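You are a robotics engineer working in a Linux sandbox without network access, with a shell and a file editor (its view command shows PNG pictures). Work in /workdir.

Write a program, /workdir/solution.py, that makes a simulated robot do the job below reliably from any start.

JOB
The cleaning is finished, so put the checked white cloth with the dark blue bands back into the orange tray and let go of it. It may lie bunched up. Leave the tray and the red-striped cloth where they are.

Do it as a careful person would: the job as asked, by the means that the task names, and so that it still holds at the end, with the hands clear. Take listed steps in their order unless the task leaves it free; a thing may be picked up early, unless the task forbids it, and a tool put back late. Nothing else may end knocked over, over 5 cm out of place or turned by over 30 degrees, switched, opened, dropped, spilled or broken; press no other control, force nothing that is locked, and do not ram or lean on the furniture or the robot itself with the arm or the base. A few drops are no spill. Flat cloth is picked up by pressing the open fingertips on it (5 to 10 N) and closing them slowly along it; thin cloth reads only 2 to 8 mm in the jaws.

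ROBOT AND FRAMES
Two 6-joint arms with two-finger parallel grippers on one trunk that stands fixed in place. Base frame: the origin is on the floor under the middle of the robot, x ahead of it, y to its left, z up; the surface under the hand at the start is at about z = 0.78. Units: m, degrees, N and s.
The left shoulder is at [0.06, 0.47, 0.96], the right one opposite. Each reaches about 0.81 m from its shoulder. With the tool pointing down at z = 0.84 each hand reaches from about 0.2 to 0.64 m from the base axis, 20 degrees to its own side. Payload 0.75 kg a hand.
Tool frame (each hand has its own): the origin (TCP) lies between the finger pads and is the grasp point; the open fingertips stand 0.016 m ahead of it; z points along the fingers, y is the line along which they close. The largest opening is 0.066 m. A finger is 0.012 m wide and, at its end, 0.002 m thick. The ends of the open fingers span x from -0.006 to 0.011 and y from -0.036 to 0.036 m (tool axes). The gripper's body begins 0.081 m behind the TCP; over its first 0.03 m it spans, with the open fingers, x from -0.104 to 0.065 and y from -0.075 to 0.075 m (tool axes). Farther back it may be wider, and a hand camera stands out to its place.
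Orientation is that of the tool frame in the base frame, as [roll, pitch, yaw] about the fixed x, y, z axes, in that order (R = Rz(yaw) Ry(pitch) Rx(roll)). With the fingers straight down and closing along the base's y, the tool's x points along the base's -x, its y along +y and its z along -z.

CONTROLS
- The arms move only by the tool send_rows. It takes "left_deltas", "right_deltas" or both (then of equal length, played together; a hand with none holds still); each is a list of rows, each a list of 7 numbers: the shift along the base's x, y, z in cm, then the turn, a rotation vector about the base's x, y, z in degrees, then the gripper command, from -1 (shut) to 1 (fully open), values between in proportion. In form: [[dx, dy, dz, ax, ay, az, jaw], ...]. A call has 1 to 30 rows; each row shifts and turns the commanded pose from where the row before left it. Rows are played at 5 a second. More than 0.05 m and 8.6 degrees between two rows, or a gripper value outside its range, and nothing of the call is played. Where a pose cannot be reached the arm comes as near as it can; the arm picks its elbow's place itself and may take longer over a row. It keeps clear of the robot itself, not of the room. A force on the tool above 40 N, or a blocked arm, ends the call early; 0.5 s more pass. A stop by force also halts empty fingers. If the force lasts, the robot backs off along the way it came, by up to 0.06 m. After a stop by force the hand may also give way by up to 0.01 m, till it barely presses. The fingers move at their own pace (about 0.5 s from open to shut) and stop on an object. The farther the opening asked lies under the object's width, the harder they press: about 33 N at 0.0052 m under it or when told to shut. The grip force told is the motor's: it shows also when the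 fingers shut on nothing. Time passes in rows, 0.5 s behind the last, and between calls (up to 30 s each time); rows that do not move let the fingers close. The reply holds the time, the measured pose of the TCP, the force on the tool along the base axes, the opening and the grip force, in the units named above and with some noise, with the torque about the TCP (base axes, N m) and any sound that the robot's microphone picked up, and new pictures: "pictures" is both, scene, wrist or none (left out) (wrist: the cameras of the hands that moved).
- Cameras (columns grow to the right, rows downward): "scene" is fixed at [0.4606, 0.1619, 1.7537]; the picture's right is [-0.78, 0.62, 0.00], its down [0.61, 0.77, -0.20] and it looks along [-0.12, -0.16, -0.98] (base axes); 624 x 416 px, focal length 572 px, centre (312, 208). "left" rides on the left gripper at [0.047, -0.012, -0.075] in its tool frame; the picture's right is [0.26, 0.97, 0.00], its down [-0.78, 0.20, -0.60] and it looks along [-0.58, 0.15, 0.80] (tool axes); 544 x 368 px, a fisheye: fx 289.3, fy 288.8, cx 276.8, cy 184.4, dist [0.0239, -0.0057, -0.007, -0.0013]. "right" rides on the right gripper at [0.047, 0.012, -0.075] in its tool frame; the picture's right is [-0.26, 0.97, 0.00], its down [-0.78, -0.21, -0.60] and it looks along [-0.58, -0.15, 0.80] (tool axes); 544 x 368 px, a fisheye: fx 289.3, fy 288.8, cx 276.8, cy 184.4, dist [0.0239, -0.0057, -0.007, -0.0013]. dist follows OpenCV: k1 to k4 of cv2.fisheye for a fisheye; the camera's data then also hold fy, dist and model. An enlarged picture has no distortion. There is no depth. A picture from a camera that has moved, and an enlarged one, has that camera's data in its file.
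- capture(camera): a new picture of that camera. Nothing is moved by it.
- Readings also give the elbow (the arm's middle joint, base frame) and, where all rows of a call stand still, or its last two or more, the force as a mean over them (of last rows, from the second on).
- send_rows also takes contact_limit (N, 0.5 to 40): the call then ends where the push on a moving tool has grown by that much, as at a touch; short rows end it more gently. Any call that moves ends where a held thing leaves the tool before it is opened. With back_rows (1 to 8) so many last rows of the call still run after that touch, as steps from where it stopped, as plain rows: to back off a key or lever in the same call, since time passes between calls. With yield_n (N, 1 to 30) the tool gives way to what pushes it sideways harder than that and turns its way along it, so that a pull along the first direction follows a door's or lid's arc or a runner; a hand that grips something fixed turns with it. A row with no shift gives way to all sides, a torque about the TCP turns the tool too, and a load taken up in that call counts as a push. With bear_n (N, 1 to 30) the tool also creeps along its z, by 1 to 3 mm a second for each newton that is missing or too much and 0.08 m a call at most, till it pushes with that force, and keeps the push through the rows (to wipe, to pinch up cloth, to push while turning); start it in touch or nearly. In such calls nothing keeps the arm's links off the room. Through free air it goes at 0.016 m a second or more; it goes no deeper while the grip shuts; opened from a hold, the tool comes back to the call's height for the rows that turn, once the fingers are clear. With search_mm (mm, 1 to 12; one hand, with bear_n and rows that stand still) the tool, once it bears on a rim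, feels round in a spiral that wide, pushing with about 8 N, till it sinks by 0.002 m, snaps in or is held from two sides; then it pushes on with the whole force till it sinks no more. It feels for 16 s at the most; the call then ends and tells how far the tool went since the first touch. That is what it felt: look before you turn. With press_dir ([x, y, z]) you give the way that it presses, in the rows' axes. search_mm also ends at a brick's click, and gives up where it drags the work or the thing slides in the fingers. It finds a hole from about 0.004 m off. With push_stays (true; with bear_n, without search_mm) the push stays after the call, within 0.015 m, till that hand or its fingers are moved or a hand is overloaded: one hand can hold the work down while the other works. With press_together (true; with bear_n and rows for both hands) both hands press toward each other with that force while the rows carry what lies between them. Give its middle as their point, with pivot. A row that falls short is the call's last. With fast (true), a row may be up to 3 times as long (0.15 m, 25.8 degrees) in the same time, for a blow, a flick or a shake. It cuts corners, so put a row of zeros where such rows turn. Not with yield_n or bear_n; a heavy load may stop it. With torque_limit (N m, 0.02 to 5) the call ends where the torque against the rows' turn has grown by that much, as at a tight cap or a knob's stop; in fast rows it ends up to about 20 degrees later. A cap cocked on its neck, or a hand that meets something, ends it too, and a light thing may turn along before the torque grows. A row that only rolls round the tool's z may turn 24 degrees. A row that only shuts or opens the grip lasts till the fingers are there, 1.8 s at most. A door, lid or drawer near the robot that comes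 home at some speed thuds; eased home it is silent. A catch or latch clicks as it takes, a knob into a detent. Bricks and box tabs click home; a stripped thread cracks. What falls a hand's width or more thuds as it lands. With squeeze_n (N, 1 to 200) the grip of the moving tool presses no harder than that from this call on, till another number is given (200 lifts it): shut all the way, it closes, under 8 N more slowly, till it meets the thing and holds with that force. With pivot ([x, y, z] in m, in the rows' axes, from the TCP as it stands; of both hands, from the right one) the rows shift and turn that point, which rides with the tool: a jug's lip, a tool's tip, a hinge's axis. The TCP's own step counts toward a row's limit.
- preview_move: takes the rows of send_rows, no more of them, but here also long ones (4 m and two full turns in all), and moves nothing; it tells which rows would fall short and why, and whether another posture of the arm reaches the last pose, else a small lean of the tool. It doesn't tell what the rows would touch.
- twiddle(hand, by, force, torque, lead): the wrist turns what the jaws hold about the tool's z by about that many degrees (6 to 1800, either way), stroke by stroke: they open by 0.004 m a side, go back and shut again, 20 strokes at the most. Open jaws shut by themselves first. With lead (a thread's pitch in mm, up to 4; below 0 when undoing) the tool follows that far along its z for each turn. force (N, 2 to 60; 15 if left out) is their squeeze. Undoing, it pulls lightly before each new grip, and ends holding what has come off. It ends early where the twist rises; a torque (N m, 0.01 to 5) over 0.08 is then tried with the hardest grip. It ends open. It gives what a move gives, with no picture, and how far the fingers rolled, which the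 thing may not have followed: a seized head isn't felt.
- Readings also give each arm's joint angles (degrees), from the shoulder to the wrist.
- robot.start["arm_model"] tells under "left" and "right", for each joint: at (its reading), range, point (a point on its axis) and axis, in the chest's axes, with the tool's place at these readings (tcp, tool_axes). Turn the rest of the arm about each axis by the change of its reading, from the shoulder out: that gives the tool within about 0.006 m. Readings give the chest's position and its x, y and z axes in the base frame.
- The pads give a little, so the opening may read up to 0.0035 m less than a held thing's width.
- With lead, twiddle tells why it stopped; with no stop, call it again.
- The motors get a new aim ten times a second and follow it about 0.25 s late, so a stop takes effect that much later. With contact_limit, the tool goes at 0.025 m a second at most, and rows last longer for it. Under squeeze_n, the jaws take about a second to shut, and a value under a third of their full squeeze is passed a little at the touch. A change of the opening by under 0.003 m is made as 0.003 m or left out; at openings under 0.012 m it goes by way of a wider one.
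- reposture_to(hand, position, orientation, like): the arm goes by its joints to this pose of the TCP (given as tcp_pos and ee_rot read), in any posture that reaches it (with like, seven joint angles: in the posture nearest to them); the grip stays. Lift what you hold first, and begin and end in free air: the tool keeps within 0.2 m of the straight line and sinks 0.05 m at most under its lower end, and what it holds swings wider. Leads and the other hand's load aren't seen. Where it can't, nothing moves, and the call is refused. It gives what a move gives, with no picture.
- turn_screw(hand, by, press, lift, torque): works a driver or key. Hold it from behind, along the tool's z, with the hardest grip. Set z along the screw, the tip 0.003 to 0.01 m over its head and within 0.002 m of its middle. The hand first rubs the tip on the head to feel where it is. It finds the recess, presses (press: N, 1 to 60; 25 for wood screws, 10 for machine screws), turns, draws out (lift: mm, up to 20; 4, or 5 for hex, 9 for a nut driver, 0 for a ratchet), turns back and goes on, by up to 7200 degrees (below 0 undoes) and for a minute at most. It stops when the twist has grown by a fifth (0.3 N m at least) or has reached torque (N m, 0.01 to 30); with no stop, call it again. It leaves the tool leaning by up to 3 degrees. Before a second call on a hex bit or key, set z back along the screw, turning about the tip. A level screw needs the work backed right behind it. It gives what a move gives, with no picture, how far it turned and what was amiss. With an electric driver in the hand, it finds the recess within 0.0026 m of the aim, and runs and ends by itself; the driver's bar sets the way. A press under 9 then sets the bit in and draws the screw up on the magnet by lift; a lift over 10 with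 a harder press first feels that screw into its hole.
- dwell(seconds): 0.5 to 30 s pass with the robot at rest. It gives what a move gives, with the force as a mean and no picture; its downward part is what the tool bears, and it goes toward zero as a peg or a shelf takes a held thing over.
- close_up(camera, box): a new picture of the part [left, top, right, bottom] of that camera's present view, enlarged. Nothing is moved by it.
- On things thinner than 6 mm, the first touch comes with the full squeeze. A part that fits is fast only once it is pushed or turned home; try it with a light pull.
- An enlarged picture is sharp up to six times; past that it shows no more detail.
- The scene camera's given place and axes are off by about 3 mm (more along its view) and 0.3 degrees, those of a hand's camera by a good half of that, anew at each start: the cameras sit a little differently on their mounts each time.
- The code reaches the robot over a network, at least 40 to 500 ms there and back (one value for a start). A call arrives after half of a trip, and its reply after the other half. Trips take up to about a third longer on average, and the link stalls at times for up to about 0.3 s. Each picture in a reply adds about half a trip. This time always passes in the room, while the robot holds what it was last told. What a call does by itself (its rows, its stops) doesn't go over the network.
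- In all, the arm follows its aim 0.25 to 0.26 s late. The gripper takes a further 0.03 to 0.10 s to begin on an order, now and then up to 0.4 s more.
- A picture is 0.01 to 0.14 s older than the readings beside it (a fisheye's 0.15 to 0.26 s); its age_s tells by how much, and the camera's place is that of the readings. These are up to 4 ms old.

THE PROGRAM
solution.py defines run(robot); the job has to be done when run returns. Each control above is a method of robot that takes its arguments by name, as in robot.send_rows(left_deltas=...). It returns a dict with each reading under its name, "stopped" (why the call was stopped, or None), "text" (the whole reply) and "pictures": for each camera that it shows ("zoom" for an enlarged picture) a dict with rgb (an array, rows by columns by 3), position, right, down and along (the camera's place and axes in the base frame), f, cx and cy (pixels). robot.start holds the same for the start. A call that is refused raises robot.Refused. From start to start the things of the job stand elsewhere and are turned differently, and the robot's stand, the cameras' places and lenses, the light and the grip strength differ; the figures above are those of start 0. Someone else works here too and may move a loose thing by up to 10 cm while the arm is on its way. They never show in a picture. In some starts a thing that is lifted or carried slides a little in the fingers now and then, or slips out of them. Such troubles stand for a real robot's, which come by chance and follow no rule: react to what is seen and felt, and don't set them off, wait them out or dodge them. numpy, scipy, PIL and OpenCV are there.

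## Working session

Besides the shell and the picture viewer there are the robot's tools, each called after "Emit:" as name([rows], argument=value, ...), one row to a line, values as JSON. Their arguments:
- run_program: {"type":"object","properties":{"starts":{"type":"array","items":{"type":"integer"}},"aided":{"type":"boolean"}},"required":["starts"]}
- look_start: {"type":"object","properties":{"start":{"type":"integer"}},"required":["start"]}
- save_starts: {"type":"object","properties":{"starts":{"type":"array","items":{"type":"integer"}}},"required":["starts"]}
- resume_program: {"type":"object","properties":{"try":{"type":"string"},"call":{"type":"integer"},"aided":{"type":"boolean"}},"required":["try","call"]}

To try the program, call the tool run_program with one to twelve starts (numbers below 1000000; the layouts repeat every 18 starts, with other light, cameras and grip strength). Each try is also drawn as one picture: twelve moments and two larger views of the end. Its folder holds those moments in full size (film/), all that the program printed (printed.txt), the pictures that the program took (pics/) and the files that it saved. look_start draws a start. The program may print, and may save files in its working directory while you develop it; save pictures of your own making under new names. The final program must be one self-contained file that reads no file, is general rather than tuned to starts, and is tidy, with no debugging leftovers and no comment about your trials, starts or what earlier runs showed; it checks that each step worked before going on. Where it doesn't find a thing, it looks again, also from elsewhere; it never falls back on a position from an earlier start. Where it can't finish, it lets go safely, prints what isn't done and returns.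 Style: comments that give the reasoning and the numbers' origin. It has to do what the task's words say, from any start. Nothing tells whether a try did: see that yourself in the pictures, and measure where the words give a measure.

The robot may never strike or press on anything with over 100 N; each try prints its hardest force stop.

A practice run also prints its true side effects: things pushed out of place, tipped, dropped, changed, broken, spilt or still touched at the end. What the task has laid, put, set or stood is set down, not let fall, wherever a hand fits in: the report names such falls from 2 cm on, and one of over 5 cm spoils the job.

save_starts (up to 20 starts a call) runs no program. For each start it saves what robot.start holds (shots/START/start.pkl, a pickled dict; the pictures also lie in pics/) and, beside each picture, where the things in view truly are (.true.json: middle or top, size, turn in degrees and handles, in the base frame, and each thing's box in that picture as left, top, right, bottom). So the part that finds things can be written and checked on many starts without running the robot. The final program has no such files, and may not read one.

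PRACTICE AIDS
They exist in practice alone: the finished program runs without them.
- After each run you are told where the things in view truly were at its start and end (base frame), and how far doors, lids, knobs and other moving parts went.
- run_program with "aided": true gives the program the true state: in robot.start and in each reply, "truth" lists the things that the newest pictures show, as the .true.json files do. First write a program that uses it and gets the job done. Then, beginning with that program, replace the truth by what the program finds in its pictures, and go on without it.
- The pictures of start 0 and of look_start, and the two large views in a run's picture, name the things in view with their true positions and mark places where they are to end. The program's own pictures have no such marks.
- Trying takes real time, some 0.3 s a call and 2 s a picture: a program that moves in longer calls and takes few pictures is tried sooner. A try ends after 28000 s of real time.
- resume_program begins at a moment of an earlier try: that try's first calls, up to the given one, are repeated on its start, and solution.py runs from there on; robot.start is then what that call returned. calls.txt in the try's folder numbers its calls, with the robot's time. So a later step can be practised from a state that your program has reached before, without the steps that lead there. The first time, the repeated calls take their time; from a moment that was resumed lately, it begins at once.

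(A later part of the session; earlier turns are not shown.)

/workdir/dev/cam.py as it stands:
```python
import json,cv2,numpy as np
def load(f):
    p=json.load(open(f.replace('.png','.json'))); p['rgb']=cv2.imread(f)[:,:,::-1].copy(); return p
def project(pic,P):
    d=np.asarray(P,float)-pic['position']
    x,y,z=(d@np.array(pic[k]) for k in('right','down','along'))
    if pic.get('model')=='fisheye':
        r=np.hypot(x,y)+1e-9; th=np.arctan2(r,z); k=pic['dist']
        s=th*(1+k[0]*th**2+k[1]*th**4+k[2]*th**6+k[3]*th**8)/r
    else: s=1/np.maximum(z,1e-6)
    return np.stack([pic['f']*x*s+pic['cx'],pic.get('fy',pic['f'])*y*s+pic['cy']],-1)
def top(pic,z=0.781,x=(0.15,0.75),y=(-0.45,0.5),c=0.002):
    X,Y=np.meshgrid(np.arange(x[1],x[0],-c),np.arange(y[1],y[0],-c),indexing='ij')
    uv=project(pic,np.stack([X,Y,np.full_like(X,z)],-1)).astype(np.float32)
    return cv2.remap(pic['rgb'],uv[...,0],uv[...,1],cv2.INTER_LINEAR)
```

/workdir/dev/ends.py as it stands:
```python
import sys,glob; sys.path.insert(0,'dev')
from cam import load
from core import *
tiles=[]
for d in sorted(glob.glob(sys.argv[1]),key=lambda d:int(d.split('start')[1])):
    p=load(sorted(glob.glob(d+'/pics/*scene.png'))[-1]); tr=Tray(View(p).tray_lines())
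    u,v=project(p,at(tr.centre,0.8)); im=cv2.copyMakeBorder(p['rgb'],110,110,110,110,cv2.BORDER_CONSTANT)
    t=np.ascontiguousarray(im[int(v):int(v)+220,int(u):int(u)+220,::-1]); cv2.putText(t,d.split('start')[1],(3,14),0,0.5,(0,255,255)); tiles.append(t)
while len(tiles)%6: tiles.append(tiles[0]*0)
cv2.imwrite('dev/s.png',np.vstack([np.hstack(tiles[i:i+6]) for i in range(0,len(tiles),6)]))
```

Emit:
run_program(starts=[54000,54019,54038,54058,54078,54097,54117,54138,54157,54176,54195,54215])

```text
start 54000: the program ran to its end; ended at 98 s after 55 calls; force stops 0; side effects: none; picture: runs/026_start54000/film.png
truly, at the start (base frame, m): checked cloth middle [0.372, -0.162, 0.781], its own corners [[0.253, -0.057, 0.781], [0.248, -0.256, 0.781], [0.486, -0.262, 0.781], [0.491, -0.063, 0.781]], 100% lying open; tray top [0.331, 0.185, 0.784], turned 75.0 degrees; nail brush middle [0.56, 0.31, 0.797], turned 5.0 degrees; sponge middle [0.55, 0.22, 0.796]; orange tray middle [0.331, 0.185, 0.809], turned 75.0 degrees; bathroom cleaner trigger middle [0.743, 0.254, 1.005], turned to -0.0 degrees (shut 0.0, open 20.0); empty soap carton middle [0.556, 0.434, 0.797], turned -104.0 degrees; bathroom cleaner middle [0.755, 0.22, 0.915], turned -70.0 degrees; red-striped cloth middle [0.615, 0.065, 0.781], its own corners [[0.504, 0.154, 0.782], [0.515, -0.039, 0.782], [0.725, -0.02, 0.781], [0.712, 0.17, 0.782]], 97% lying open; toothbrush middle [0.76, 0.34, 0.788], turned -8.0 degrees; laundry capsule middle [0.541, 0.583, 0.794], turned 4.0 degrees; toothbrush middle [0.765, 0.385, 0.788], turned 5.0 degrees; top counter drawer middle [0.454, 0.415, 0.63], slid to 0.0 (shut 0.0, open 0.42); capsule box middle [0.57, 0.605, 0.8], turned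 -90.0 degrees; laundry capsule middle [0.539, 0.626, 0.794], turned -2.0 degrees; blue bath jug middle [0.73, 0.518, 0.84], turned -150.0 degrees
truly, at the end (base frame, m): checked cloth middle [0.324, 0.194, 0.801], its own corners [[0.36, 0.205, 0.786], [0.304, 0.158, 0.791], [0.372, 0.182, 0.785], [0.343, 0.234, 0.786]], 23% lying open; tray top [0.331, 0.185, 0.784], turned 75.0 degrees; empty soap carton middle [0.556, 0.434, 0.797], turned -104.0 degrees; capsule box middle [0.57, 0.605, 0.8], turned -90.0 degrees; laundry capsule middle [0.601, 0.584, 0.794], turned -4.0 degrees; nail brush middle [0.56, 0.31, 0.797], turned 5.0 degrees; laundry capsule middle [0.6, 0.627, 0.794], turned 3.0 degrees; orange tray middle [0.331, 0.185, 0.809], turned 75.0 degrees; sponge middle [0.55, 0.22, 0.796]; blue bath jug middle [0.73, 0.518, 0.84], turned -150.0 degrees
truly, parts that move: bathroom cleaner trigger turns from 0 (shut) to 20 (open) degrees: -0 at the start, -0 to -0 on the way, -0 at the end; top counter drawer slides from 0 (shut) to 420 (open) mm: 0 at the start, 0 to 0 on the way, 0 at the end; red trigger turns from 0 (shut) to 20 (open) degrees: -0 at the start, -0 to -0 on the way, -0 at the end
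Done: the checked cloth lies in the orange tray and the hands are clear.

start 54019: the program ran to its end; ended at 70 s after 36 calls; force stops 0; side effects: none; picture: runs/026_start54019/film.png
truly, at the start (base frame, m): checked cloth middle [0.372, -0.162, 0.781], its own corners [[0.253, -0.057, 0.781], [0.248, -0.256, 0.781], [0.486, -0.262, 0.781], [0.491, -0.063, 0.781]], 100% lying open; tray top [0.342, 0.173, 0.784], turned 82.0 degrees; orange tray middle [0.342, 0.173, 0.809], turned 82.0 degrees; sponge middle [0.55, 0.22, 0.796]; nail brush middle [0.56, 0.31, 0.797], turned 5.0 degrees; red-striped cloth middle [0.615, 0.065, 0.781], its own corners [[0.504, 0.154, 0.782], [0.515, -0.039, 0.782], [0.725, -0.02, 0.781], [0.712, 0.17, 0.782]], 97% lying open; yellow spray head middle [0.721, -0.112, 0.88], turned -170.0 degrees; water sprayer middle [0.705, -0.115, 0.851], turned -170.0 degrees; red trigger middle [0.744, -0.108, 0.924], turned to -0.0 degrees (shut 0.0, open 20.0); bathroom cleaner trigger middle [0.743, 0.254, 1.005], turned to -0.0 degrees (shut 0.0, open 20.0); empty soap carton middle [0.556, 0.434, 0.797], turned -104.0 degrees
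truly, at the end (base frame, m): checked cloth middle [0.342, 0.185, 0.804], its own corners [[0.332, 0.221, 0.785], [0.306, 0.079, 0.785], [0.371, 0.189, 0.786], [0.31, 0.23, 0.787]], 26% lying open; tray top [0.342, 0.173, 0.784], turned 82.0 degrees; laundry capsule middle [0.541, 0.583, 0.794], turned 4.0 degrees; empty soap carton middle [0.556, 0.434, 0.797], turned -104.0 degrees; capsule box middle [0.57, 0.605, 0.8], turned -90.0 degrees; laundry capsule middle [0.601, 0.584, 0.794], turned -4.0 degrees; nail brush middle [0.56, 0.31, 0.797], turned 5.0 degrees; laundry capsule middle [0.6, 0.627, 0.794], turned 3.0 degrees; orange tray middle [0.342, 0.173, 0.809], turned 82.0 degrees; sponge middle [0.55, 0.22, 0.796]; blue bath jug middle [0.73, 0.518, 0.84], turned -150.0 degrees
truly, parts that move: red trigger turns from 0 (shut) to 20 (open) degrees: -0 at the start, -0 to -0 on the way, -0 at the end; bathroom cleaner trigger turns from 0 (shut) to 20 (open) degrees: -0 at the start, -0 to -0 on the way, -0 at the end; left cupboard door turns from 0 (shut) to 100 (open) degrees: 0 at the start, 0 to 0 on the way, 0 at the end; top counter drawer slides from 0 (shut) to 420 (open) mm: 0 at the start, 0 to 0 on the way, 0 at the end
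Done: the checked cloth lies in the orange tray and the hands are clear.

start 54038: the program ran to its end; ended at 70 s after 36 calls; force stops 0; side effects: none; picture: runs/026_start54038/film.png
truly, at the start (base frame, m): checked cloth middle [0.373, -0.162, 0.781], its own corners [[0.253, -0.057, 0.781], [0.248, -0.256, 0.781], [0.486, -0.262, 0.781], [0.491, -0.063, 0.781]], 100% lying open; tray top [0.317, 0.111, 0.784], turned 90.0 degrees; orange tray middle [0.317, 0.111, 0.809], turned 90.0 degrees; sponge middle [0.55, 0.22, 0.796]; nail brush middle [0.56, 0.31, 0.797], turned 5.0 degrees; red-striped cloth middle [0.615, 0.065, 0.781], its own corners [[0.504, 0.154, 0.782], [0.516, -0.039, 0.782], [0.725, -0.02, 0.781], [0.712, 0.17, 0.782]], 97% lying open; yellow spray head middle [0.721, -0.112, 0.88], turned -170.0 degrees; water sprayer middle [0.705, -0.115, 0.851], turned -170.0 degrees; red trigger middle [0.744, -0.108, 0.924], turned to -0.0 degrees (shut 0.0, open 20.0); bathroom cleaner trigger middle [0.742, 0.254, 1.005], turned to -0.0 degrees (shut 0.0, open 20.0); empty soap carton middle [0.556, 0.434, 0.797], turned -104.0 degrees; bathroom cleaner middle [0.755, 0.22, 0.915], turned -70.0 degrees
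truly, at the end (base frame, m): checked cloth middle [0.336, 0.114, 0.802], its own corners [[0.359, 0.133, 0.791], [0.329, 0.061, 0.79], [0.353, 0.067, 0.786], [0.318, 0.164, 0.788]], 27% lying open; tray top [0.317, 0.111, 0.784], turned 90.0 degrees; laundry capsule middle [0.541, 0.583, 0.794], turned 4.0 degrees; empty soap carton middle [0.556, 0.434, 0.797], turned -104.0 degrees; laundry capsule middle [0.539, 0.626, 0.794], turned -2.0 degrees; capsule box middle [0.57, 0.605, 0.8], turned -90.0 degrees; laundry capsule middle [0.601, 0.584, 0.794], turned -4.0 degrees; nail brush middle [0.56, 0.31, 0.797], turned 5.0 degrees; laundry capsule middle [0.6, 0.627, 0.794], turned 3.0 degrees; sponge middle [0.55, 0.22, 0.796]; blue bath jug middle [0.73, 0.518, 0.84], turned -150.0 degrees
truly, parts that move: red trigger turns from 0 (shut) to 20 (open) degrees: -0 at the start, -0 to -0 on the way, -0 at the end; bathroom cleaner trigger turns from 0 (shut) to 20 (open) degrees: -0 at the start, -0 to -0 on the way, -0 at the end; left cupboard door turns from 0 (shut) to 100 (open) degrees: 0 at the start, 0 to 0 on the way, 0 at the end; top counter drawer slides from 0 (shut) to 420 (open) mm: 0 at the start, 0 to 0 on the way, 0 at the end
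Done: the checked cloth lies in the orange tray and the hands are clear.

start 54058: the program ran to its end; ended at 66 s after 33 calls; force stops 0; side effects: none; picture: runs/026_start54058/film.png
truly, at the start (base frame, m): checked cloth middle [0.373, -0.112, 0.781], its own corners [[0.253, -0.007, 0.781], [0.248, -0.206, 0.781], [0.486, -0.212, 0.781], [0.491, -0.013, 0.781]], 100% lying open; tray top [0.357, 0.104, 0.784], turned -179.0 degrees; orange tray middle [0.357, 0.104, 0.809], turned -179.0 degrees; sponge middle [0.55, 0.27, 0.796]; nail brush middle [0.56, 0.36, 0.797], turned 5.0 degrees; red-striped cloth middle [0.615, 0.115, 0.781], its own corners [[0.504, 0.204, 0.782], [0.516, 0.011, 0.782], [0.725, 0.03, 0.781], [0.712, 0.22, 0.782]], 97% lying open; yellow spray head middle [0.721, -0.062, 0.88], turned -170.0 degrees; bathroom cleaner trigger middle [0.742, 0.304, 1.005], turned to -0.0 degrees (shut 0.0, open 20.0); water sprayer middle [0.705, -0.065, 0.851], turned -170.0 degrees; bathroom cleaner middle [0.755, 0.27, 0.915], turned -70.0 degrees; empty soap carton middle [0.556, 0.484, 0.797], turned -104.0 degrees
truly, at the end (base frame, m): checked cloth middle [0.361, 0.106, 0.804], its own corners [[0.386, 0.113, 0.787], [0.35, 0.057, 0.789], [0.382, 0.082, 0.785], [0.356, 0.161, 0.787]], 25% lying open; tray top [0.357, 0.104, 0.784], turned -179.0 degrees; empty soap carton middle [0.556, 0.484, 0.797], turned -104.0 degrees; laundry capsule middle [0.541, 0.633, 0.794], turned 4.0 degrees; nail brush middle [0.56, 0.36, 0.797], turned 5.0 degrees; laundry capsule middle [0.539, 0.676, 0.794], turned -2.0 degrees; capsule box middle [0.57, 0.655, 0.8], turned -90.0 degrees; laundry capsule middle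 [0.601, 0.634, 0.794], turned -4.0 degrees; laundry capsule middle [0.6, 0.677, 0.794], turned 3.0 degrees; sponge middle [0.55, 0.27, 0.796]; bathroom cleaner trigger middle [0.742, 0.304, 1.005], turned to -0.0 degrees (shut 0.0, open 20.0)
truly, parts that move: bathroom cleaner trigger turns from 0 (shut) to 20 (open) degrees: -0 at the start, -0 to -0 on the way, -0 at the end; top counter drawer slides from 0 (shut) to 420 (open) mm: 0 at the start, 0 to 0 on the way, 0 at the end; left cupboard door turns from 0 (shut) to 100 (open) degrees: 0 at the start, 0 to 0 on the way, 0 at the end
Done: the checked cloth lies in the orange tray and the hands are clear.

start 54078: the program ran to its end; ended at 102 s after 55 calls; force stops 0; side effects: none; picture: runs/026_start54078/film.png
truly, at the start (base frame, m): checked cloth middle [0.372, -0.162, 0.781], its own corners [[0.253, -0.057, 0.781], [0.248, -0.256, 0.781], [0.486, -0.262, 0.781], [0.491, -0.063, 0.781]], 100% lying open; tray top [0.359, 0.172, 0.784], turned -87.0 degrees; orange tray middle [0.359, 0.172, 0.809], turned -87.0 degrees; sponge middle [0.55, 0.22, 0.796]; nail brush middle [0.56, 0.31, 0.797], turned 5.0 degrees; yellow spray head middle [0.721, -0.112, 0.88], turned -170.0 degrees; red-striped cloth middle [0.615, 0.065, 0.781], its own corners [[0.504, 0.154, 0.782], [0.515, -0.039, 0.782], [0.725, -0.02, 0.781], [0.712, 0.17, 0.782]], 97% lying open; bathroom cleaner trigger middle [0.743, 0.254, 1.005], turned to -0.0 degrees (shut 0.0, open 20.0); red trigger middle [0.744, -0.108, 0.924], turned to -0.0 degrees (shut 0.0, open 20.0); water sprayer middle [0.705, -0.115, 0.851], turned -170.0 degrees
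truly, at the end (base frame, m): checked cloth middle [0.365, 0.167, 0.801], its own corners [[0.318, 0.215, 0.807], [0.316, 0.158, 0.788], [0.355, 0.185, 0.793], [0.416, 0.155, 0.785]], 24% lying open; tray top [0.359, 0.172, 0.784], turned -87.0 degrees; empty soap carton middle [0.556, 0.434, 0.797], turned -104.0 degrees; capsule box middle [0.57, 0.605, 0.8], turned -90.0 degrees; nail brush middle [0.56, 0.31, 0.797], turned 5.0 degrees; orange tray middle [0.359, 0.172, 0.809], turned -87.0 degrees; sponge middle [0.55, 0.22, 0.796]; blue bath jug middle [0.73, 0.518, 0.84], turned -150.0 degrees
truly, parts that move: bathroom cleaner trigger turns from 0 (shut) to 20 (open) degrees: -0 at the start, -0 to -0 on the way, -0 at the end; red trigger turns from 0 (shut) to 20 (open) degrees: -0 at the start, -0 to -0 on the way, -0 at the end; left cupboard door turns from 0 (shut) to 100 (open) degrees: 0 at the start, 0 to 0 on the way, 0 at the end; top counter drawer slides from 0 (shut) to 420 (open) mm: 0 at the start, 0 to 0 on the way, 0 at the end
Done: the checked cloth lies in the orange tray and the hands are clear.

start 54097: the program ran to its end; ended at 65 s after 34 calls; force stops 0; side effects: none; picture: runs/026_start54097/film.png
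truly, at the start (base frame, m): checked cloth middle [0.423, -0.162, 0.781], its own corners [[0.303, -0.057, 0.781], [0.298, -0.256, 0.781], [0.536, -0.262, 0.781], [0.541, -0.063, 0.781]], 100% lying open; tray top [0.384, 0.118, 0.784], turned -83.0 degrees; orange tray middle [0.384, 0.118, 0.809], turned -83.0 degrees; sponge middle [0.6, 0.22, 0.796]; nail brush middle [0.61, 0.31, 0.797], turned 5.0 degrees; red-striped cloth middle [0.665, 0.065, 0.781], its own corners [[0.554, 0.154, 0.782], [0.566, -0.039, 0.782], [0.775, -0.02, 0.781], [0.762, 0.17, 0.782]], 97% lying open; yellow spray head middle [0.771, -0.112, 0.88], turned -170.0 degrees
truly, at the end (base frame, m): checked cloth middle [0.382, 0.127, 0.803], its own corners [[0.366, 0.124, 0.785], [0.339, 0.068, 0.786], [0.388, 0.123, 0.785], [0.373, 0.165, 0.793]], 32% lying open; tray top [0.384, 0.118, 0.784], turned -83.0 degrees; empty soap carton middle [0.606, 0.434, 0.797], turned -104.0 degrees; capsule box middle [0.62, 0.605, 0.8], turned -90.0 degrees; laundry capsule middle [0.651, 0.584, 0.794], turned -4.0 degrees; nail brush middle [0.61, 0.31, 0.797], turned 5.0 degrees; laundry capsule middle [0.65, 0.627, 0.794], turned 3.0 degrees
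truly, parts that move: left cupboard door turns from 0 (shut) to 100 (open) degrees: 0 at the start, 0 to 0 on the way, 0 at the end; top counter drawer slides from 0 (shut) to 420 (open) mm: 0 at the start, 0 to 0 on the way, 0 at the end; bathroom cleaner trigger turns from 0 (shut) to 20 (open) degrees: -0 at the start, -0 to -0 on the way, -0 at the end
Done: the checked cloth lies in the orange tray and the hands are clear.

start 54117: the program ran to its end; ended at 104 s after 53 calls; force stops 0; side effects: none; picture: runs/026_start54117/film.png
truly, at the start (base frame, m): checked cloth middle [0.422, -0.112, 0.781], its own corners [[0.303, -0.007, 0.781], [0.298, -0.206, 0.781], [0.536, -0.212, 0.781], [0.541, -0.013, 0.781]], 100% lying open; tray top [0.369, 0.254, 0.784], turned -89.0 degrees; orange tray middle [0.369, 0.254, 0.809], turned -89.0 degrees; sponge middle [0.6, 0.27, 0.796]; nail brush middle [0.61, 0.36, 0.797], turned 5.0 degrees; red-striped cloth middle [0.665, 0.115, 0.781], its own corners [[0.554, 0.204, 0.782], [0.566, 0.011, 0.782], [0.775, 0.03, 0.781], [0.762, 0.22, 0.782]], 97% lying open; yellow spray head middle [0.771, -0.062, 0.88], turned -170.0 degrees; bathroom cleaner trigger middle [0.793, 0.304, 1.005], turned to -0.0 degrees (shut 0.0, open 20.0); water sprayer middle [0.755, -0.065, 0.851], turned -170.0 degrees
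truly, at the end (base frame, m): checked cloth middle [0.362, 0.261, 0.801], its own corners [[0.321, 0.269, 0.785], [0.364, 0.219, 0.789], [0.372, 0.246, 0.785], [0.359, 0.298, 0.785]], 23% lying open; tray top [0.369, 0.254, 0.784], turned -89.0 degrees; orange tray middle [0.369, 0.254, 0.809], turned -89.0 degrees; empty soap carton middle [0.606, 0.484, 0.797], turned -104.0 degrees; nail brush middle [0.61, 0.36, 0.797], turned 5.0 degrees; sponge middle [0.6, 0.27, 0.796]
truly, parts that move: bathroom cleaner trigger turns from 0 (shut) to 20 (open) degrees: -0 at the start, -0 to -0 on the way, -0 at the end; red trigger turns from 0 (shut) to 20 (open) degrees: -0 at the start, -0 to -0 on the way, -0 at the end; left cupboard door turns from 0 (shut) to 100 (open) degrees: 0 at the start, 0 to 0 on the way, 0 at the end; top counter drawer slides from 0 (shut) to 420 (open) mm: 0 at the start, 0 to 0 on the way, 0 at the end
Done: the checked cloth lies in the orange tray and the hands are clear.

start 54138: the program ran to its end; ended at 65 s after 35 calls; force stops 0; side effects: none; picture: runs/026_start54138/film.png
truly, at the start (base frame, m): checked cloth middle [0.422, -0.162, 0.781], its own corners [[0.303, -0.057, 0.781], [0.298, -0.256, 0.781], [0.536, -0.262, 0.781], [0.541, -0.063, 0.781]], 100% lying open; tray top [0.389, 0.133, 0.784], turned -75.0 degrees; orange tray middle [0.389, 0.133, 0.809], turned -75.0 degrees; sponge middle [0.6, 0.22, 0.796]; nail brush middle [0.61, 0.31, 0.797], turned 5.0 degrees; red-striped cloth middle [0.665, 0.065, 0.781], its own corners [[0.554, 0.154, 0.782], [0.565, -0.039, 0.782], [0.775, -0.02, 0.781], [0.762, 0.17, 0.782]], 97% lying open
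truly, at the end (base frame, m): checked cloth middle [0.38, 0.149, 0.805], its own corners [[0.425, 0.158, 0.785], [0.347, 0.082, 0.786], [0.432, 0.143, 0.79], [0.35, 0.183, 0.79]], 29% lying open; tray top [0.389, 0.133, 0.784], turned -75.0 degrees; laundry capsule middle [0.591, 0.583, 0.794], turned 4.0 degrees; empty soap carton middle [0.606, 0.434, 0.797], turned -104.0 degrees; laundry capsule middle [0.589, 0.626, 0.794], turned -2.0 degrees; capsule box middle [0.62, 0.605, 0.8], turned -90.0 degrees; laundry capsule middle [0.651, 0.584, 0.794], turned -4.0 degrees; nail brush middle [0.61, 0.31, 0.797], turned 5.0 degrees; laundry capsule middle [0.65, 0.627, 0.794], turned 3.0 degrees
truly, parts that move: left cupboard door turns from 0 (shut) to 100 (open) degrees: 0 at the start, 0 to 0 on the way, 0 at the end; bathroom cleaner trigger turns from 0 (shut) to 20 (open) degrees: -0 at the start, -0 to -0 on the way, -0 at the end; top counter drawer slides from 0 (shut) to 420 (open) mm: 0 at the start, 0 to 0 on the way, 0 at the end
Done: the checked cloth lies in the orange tray and the hands are clear.

start 54157: the program ran to its end; ended at 96 s after 53 calls; force stops 0; side effects: none; picture: runs/026_start54157/film.png
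truly, at the start (base frame, m): checked cloth middle [0.372, -0.112, 0.781], its own corners [[0.253, -0.007, 0.781], [0.248, -0.206, 0.781], [0.486, -0.212, 0.781], [0.491, -0.013, 0.781]], 100% lying open; tray top [0.328, 0.178, 0.784], turned 1.0 degrees; orange tray middle [0.328, 0.178, 0.809], turned 1.0 degrees; sponge middle [0.55, 0.27, 0.796]; red-striped cloth middle [0.615, 0.115, 0.781], its own corners [[0.504, 0.204, 0.782], [0.516, 0.011, 0.782], [0.725, 0.03, 0.781], [0.712, 0.22, 0.782]], 97% lying open; nail brush middle [0.56, 0.36, 0.797], turned 5.0 degrees; yellow spray head middle [0.721, -0.062, 0.88], turned -170.0 degrees; bathroom cleaner trigger middle [0.743, 0.304, 1.005], turned to -0.0 degrees (shut 0.0, open 20.0); water sprayer middle [0.705, -0.065, 0.851], turned -170.0 degrees; bathroom cleaner middle [0.755, 0.27, 0.915], turned -70.0 degrees; red trigger middle [0.744, -0.058, 0.924], turned to -0.0 degrees (shut 0.0, open 20.0); empty soap carton middle [0.556, 0.484, 0.797], turned -104.0 degrees
truly, at the end (base frame, m): checked cloth middle [0.313, 0.172, 0.799], its own corners [[0.336, 0.211, 0.789], [0.327, 0.121, 0.788], [0.283, 0.196, 0.786], [0.289, 0.212, 0.8]], 22% lying open; tray top [0.328, 0.178, 0.784], turned 1.0 degrees; empty soap carton middle [0.556, 0.484, 0.797], turned -104.0 degrees; laundry capsule middle [0.541, 0.633, 0.794], turned 4.0 degrees; nail brush middle [0.56, 0.36, 0.797], turned 5.0 degrees; laundry capsule middle [0.539, 0.676, 0.794], turned -2.0 degrees; capsule box middle [0.57, 0.655, 0.8], turned -90.0 degrees; laundry capsule middle [0.601, 0.634, 0.794], turned -4.0 degrees; sponge middle [0.55, 0.27, 0.796]; laundry capsule middle [0.6, 0.677, 0.794], turned 3.0 degrees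; orange tray middle [0.328, 0.178, 0.809], turned 1.0 degrees; bathroom cleaner trigger middle [0.743, 0.304, 1.005], turned to -0.0 degrees (shut 0.0, open 20.0)
truly, parts that move: bathroom cleaner trigger turns from 0 (shut) to 20 (open) degrees: -0 at the start, -0 to -0 on the way, -0 at the end; red trigger turns from 0 (shut) to 20 (open) degrees: -0 at the start, -0 to -0 on the way, -0 at the end; top counter drawer slides from 0 (shut) to 420 (open) mm: 0 at the start, 0 to 0 on the way, 0 at the end; left cupboard door turns from 0 (shut) to 100 (open) degrees: 0 at the start, 0 to 0 on the way, 0 at the end
Done: the checked cloth lies in the orange tray and the hands are clear.

start 54176: the program ran to its end; ended at 91 s after 53 calls; force stops 0; side effects: none; picture: runs/026_start54176/film.png
truly, at the start (base frame, m): checked cloth middle [0.373, -0.162, 0.781], its own corners [[0.253, -0.057, 0.781], [0.248, -0.256, 0.781], [0.486, -0.262, 0.781], [0.491, -0.063, 0.781]], 100% lying open; tray top [0.339, 0.217, 0.784], turned 1.0 degrees; orange tray middle [0.339, 0.217, 0.809], turned 1.0 degrees; sponge middle [0.55, 0.22, 0.796]; yellow spray head middle [0.721, -0.112, 0.88], turned -170.0 degrees; nail brush middle [0.56, 0.31, 0.797], turned 5.0 degrees; red-striped cloth middle [0.615, 0.065, 0.781], its own corners [[0.504, 0.154, 0.782], [0.516, -0.039, 0.782], [0.725, -0.02, 0.781], [0.712, 0.17, 0.782]], 97% lying open; water sprayer middle [0.705, -0.115, 0.851], turned -170.0 degrees; red trigger middle [0.744, -0.108, 0.924], turned to -0.0 degrees (shut 0.0, open 20.0); bathroom cleaner trigger middle [0.742, 0.254, 1.005], turned to -0.0 degrees (shut 0.0, open 20.0)
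truly, at the end (base frame, m): checked cloth middle [0.336, 0.207, 0.8], its own corners [[0.258, 0.245, 0.785], [0.321, 0.165, 0.794], [0.3, 0.224, 0.787], [0.35, 0.245, 0.794]], 27% lying open; tray top [0.339, 0.217, 0.784], turned 1.0 degrees; empty soap carton middle [0.556, 0.434, 0.797], turned -104.0 degrees; nail brush middle [0.56, 0.31, 0.797], turned 5.0 degrees; orange tray middle [0.339, 0.217, 0.809], turned 1.0 degrees; sponge middle [0.55, 0.22, 0.796]
truly, parts that move: red trigger turns from 0 (shut) to 20 (open) degrees: -0 at the start, -0 to -0 on the way, -0 at the end; bathroom cleaner trigger turns from 0 (shut) to 20 (open) degrees: -0 at the start, -0 to -0 on the way, -0 at the end; left cupboard door turns from 0 (shut) to 100 (open) degrees: 0 at the start, 0 to 0 on the way, 0 at the end; top counter drawer slides from 0 (shut) to 420 (open) mm: 0 at the start, 0 to 0 on the way, 0 at the end
Done: the checked cloth lies in the orange tray and the hands are clear.

start 54195: the program ran to its end; ended at 122 s after 54 calls; force stops 0; side effects: none; picture: runs/026_start54195/film.png
truly, at the start (base frame, m): checked cloth middle [0.373, -0.162, 0.781], its own corners [[0.253, -0.057, 0.781], [0.248, -0.256, 0.781], [0.486, -0.262, 0.781], [0.491, -0.063, 0.781]], 100% lying open; tray top [0.361, 0.251, 0.784], turned -90.0 degrees; orange tray middle [0.361, 0.251, 0.809], turned -90.0 degrees; yellow spray head middle [0.721, -0.112, 0.88], turned -170.0 degrees; red-striped cloth middle [0.615, 0.065, 0.781], its own corners [[0.504, 0.154, 0.782], [0.516, -0.039, 0.782], [0.725, -0.02, 0.781], [0.712, 0.17, 0.782]], 97% lying open; sponge middle [0.55, 0.22, 0.796]; water sprayer middle [0.705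, -0.115, 0.851], turned -170.0 degrees; red trigger middle [0.744, -0.108, 0.924], turned to -0.0 degrees (shut 0.0, open 20.0); nail brush middle [0.56, 0.31, 0.797], turned 5.0 degrees; bathroom cleaner trigger middle [0.742, 0.254, 1.005], turned to -0.0 degrees (shut 0.0, open 20.0)
truly, at the end (base frame, m): checked cloth middle [0.356, 0.261, 0.801], its own corners [[0.34, 0.271, 0.789], [0.362, 0.202, 0.787], [0.373, 0.241, 0.79], [0.311, 0.292, 0.79]], 21% lying open; tray top [0.361, 0.251, 0.784], turned -90.0 degrees; empty soap carton middle [0.556, 0.434, 0.797], turned -104.0 degrees; orange tray middle [0.361, 0.251, 0.809], turned -90.0 degrees; nail brush middle [0.56, 0.31, 0.797], turned 5.0 degrees; sponge middle [0.55, 0.22, 0.796]
truly, parts that move: red trigger turns from 0 (shut) to 20 (open) degrees: -0 at the start, -0 to -0 on the way, -0 at the end; bathroom cleaner trigger turns from 0 (shut) to 20 (open) degrees: -0 at the start, -0 to -0 on the way, -0 at the end; left cupboard door turns from 0 (shut) to 100 (open) degrees: 0 at the start, 0 to 0 on the way, 0 at the end
Done: the checked cloth lies in the orange tray and the hands are clear.

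start 54215: the program ran to its end; ended at 98 s after 54 calls; force stops 0; side effects: none; picture: runs/026_start54215/film.png
truly, at the start (base frame, m): checked cloth middle [0.372, -0.162, 0.781], its own corners [[0.253, -0.057, 0.781], [0.248, -0.256, 0.781], [0.486, -0.262, 0.781], [0.491, -0.063, 0.781]], 100% lying open; tray top [0.333, 0.193, 0.784], turned 78.0 degrees; orange tray middle [0.333, 0.193, 0.809], turned 78.0 degrees; sponge middle [0.55, 0.22, 0.796]; nail brush middle [0.56, 0.31, 0.797], turned 5.0 degrees; yellow spray head middle [0.721, -0.112, 0.88], turned -170.0 degrees; red-striped cloth middle [0.615, 0.065, 0.781], its own corners [[0.504, 0.154, 0.782], [0.515, -0.039, 0.782], [0.725, -0.02, 0.781], [0.712, 0.17, 0.782]], 97% lying open; water sprayer middle [0.705, -0.115, 0.851], turned -170.0 degrees; red trigger middle [0.744, -0.108, 0.924], turned to -0.0 degrees (shut 0.0, open 20.0); bathroom cleaner trigger middle [0.743, 0.254, 1.005], turned to -0.0 degrees (shut 0.0, open 20.0)
truly, at the end (base frame, m): checked cloth middle [0.326, 0.211, 0.799], its own corners [[0.281, 0.209, 0.787], [0.331, 0.141, 0.785], [0.369, 0.2, 0.786], [0.296, 0.247, 0.791]], 33% lying open; tray top [0.333, 0.193, 0.784], turned 78.0 degrees; nail brush middle [0.56, 0.31, 0.797], turned 5.0 degrees; orange tray middle [0.333, 0.193, 0.809], turned 78.0 degrees; sponge middle [0.55, 0.22, 0.796]
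truly, parts that move: red trigger turns from 0 (shut) to 20 (open) degrees: -0 at the start, -0 to -0 on the way, -0 at the end; bathroom cleaner trigger turns from 0 (shut) to 20 (open) degrees: -0 at the start, -0 to -0 on the way, -0 at the end; left cupboard door turns from 0 (shut) to 100 (open) degrees: 0 at the start, 0 to 0 on the way, 0 at the end; top counter drawer slides from 0 (shut) to 420 (open) mm: 0 at the start, 0 to 0 on the way, 0 at the end
Done: the checked cloth lies in the orange tray and the hands are clear.
```

```bash
cd /workdir; python3 dev/ends.py 'runs/*start54???'; cat runs/*start54???/printed.txt | sort | uniq -c; cmp solution.py dev/core.py && echo identical
```

```text
     12 Done: the checked cloth lies in the orange tray and the hands are clear.
identical
```

View /workdir/dev/s.png

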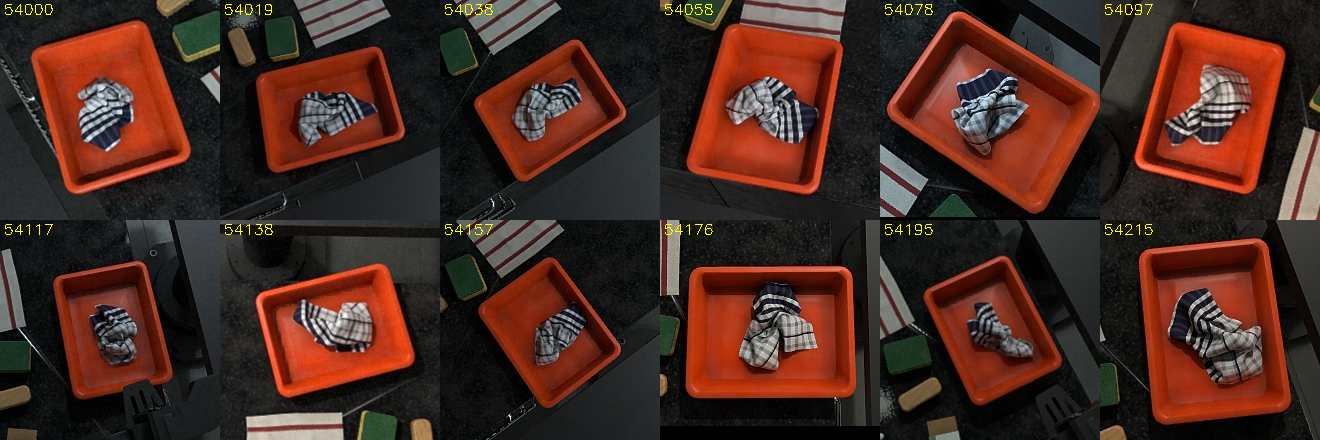

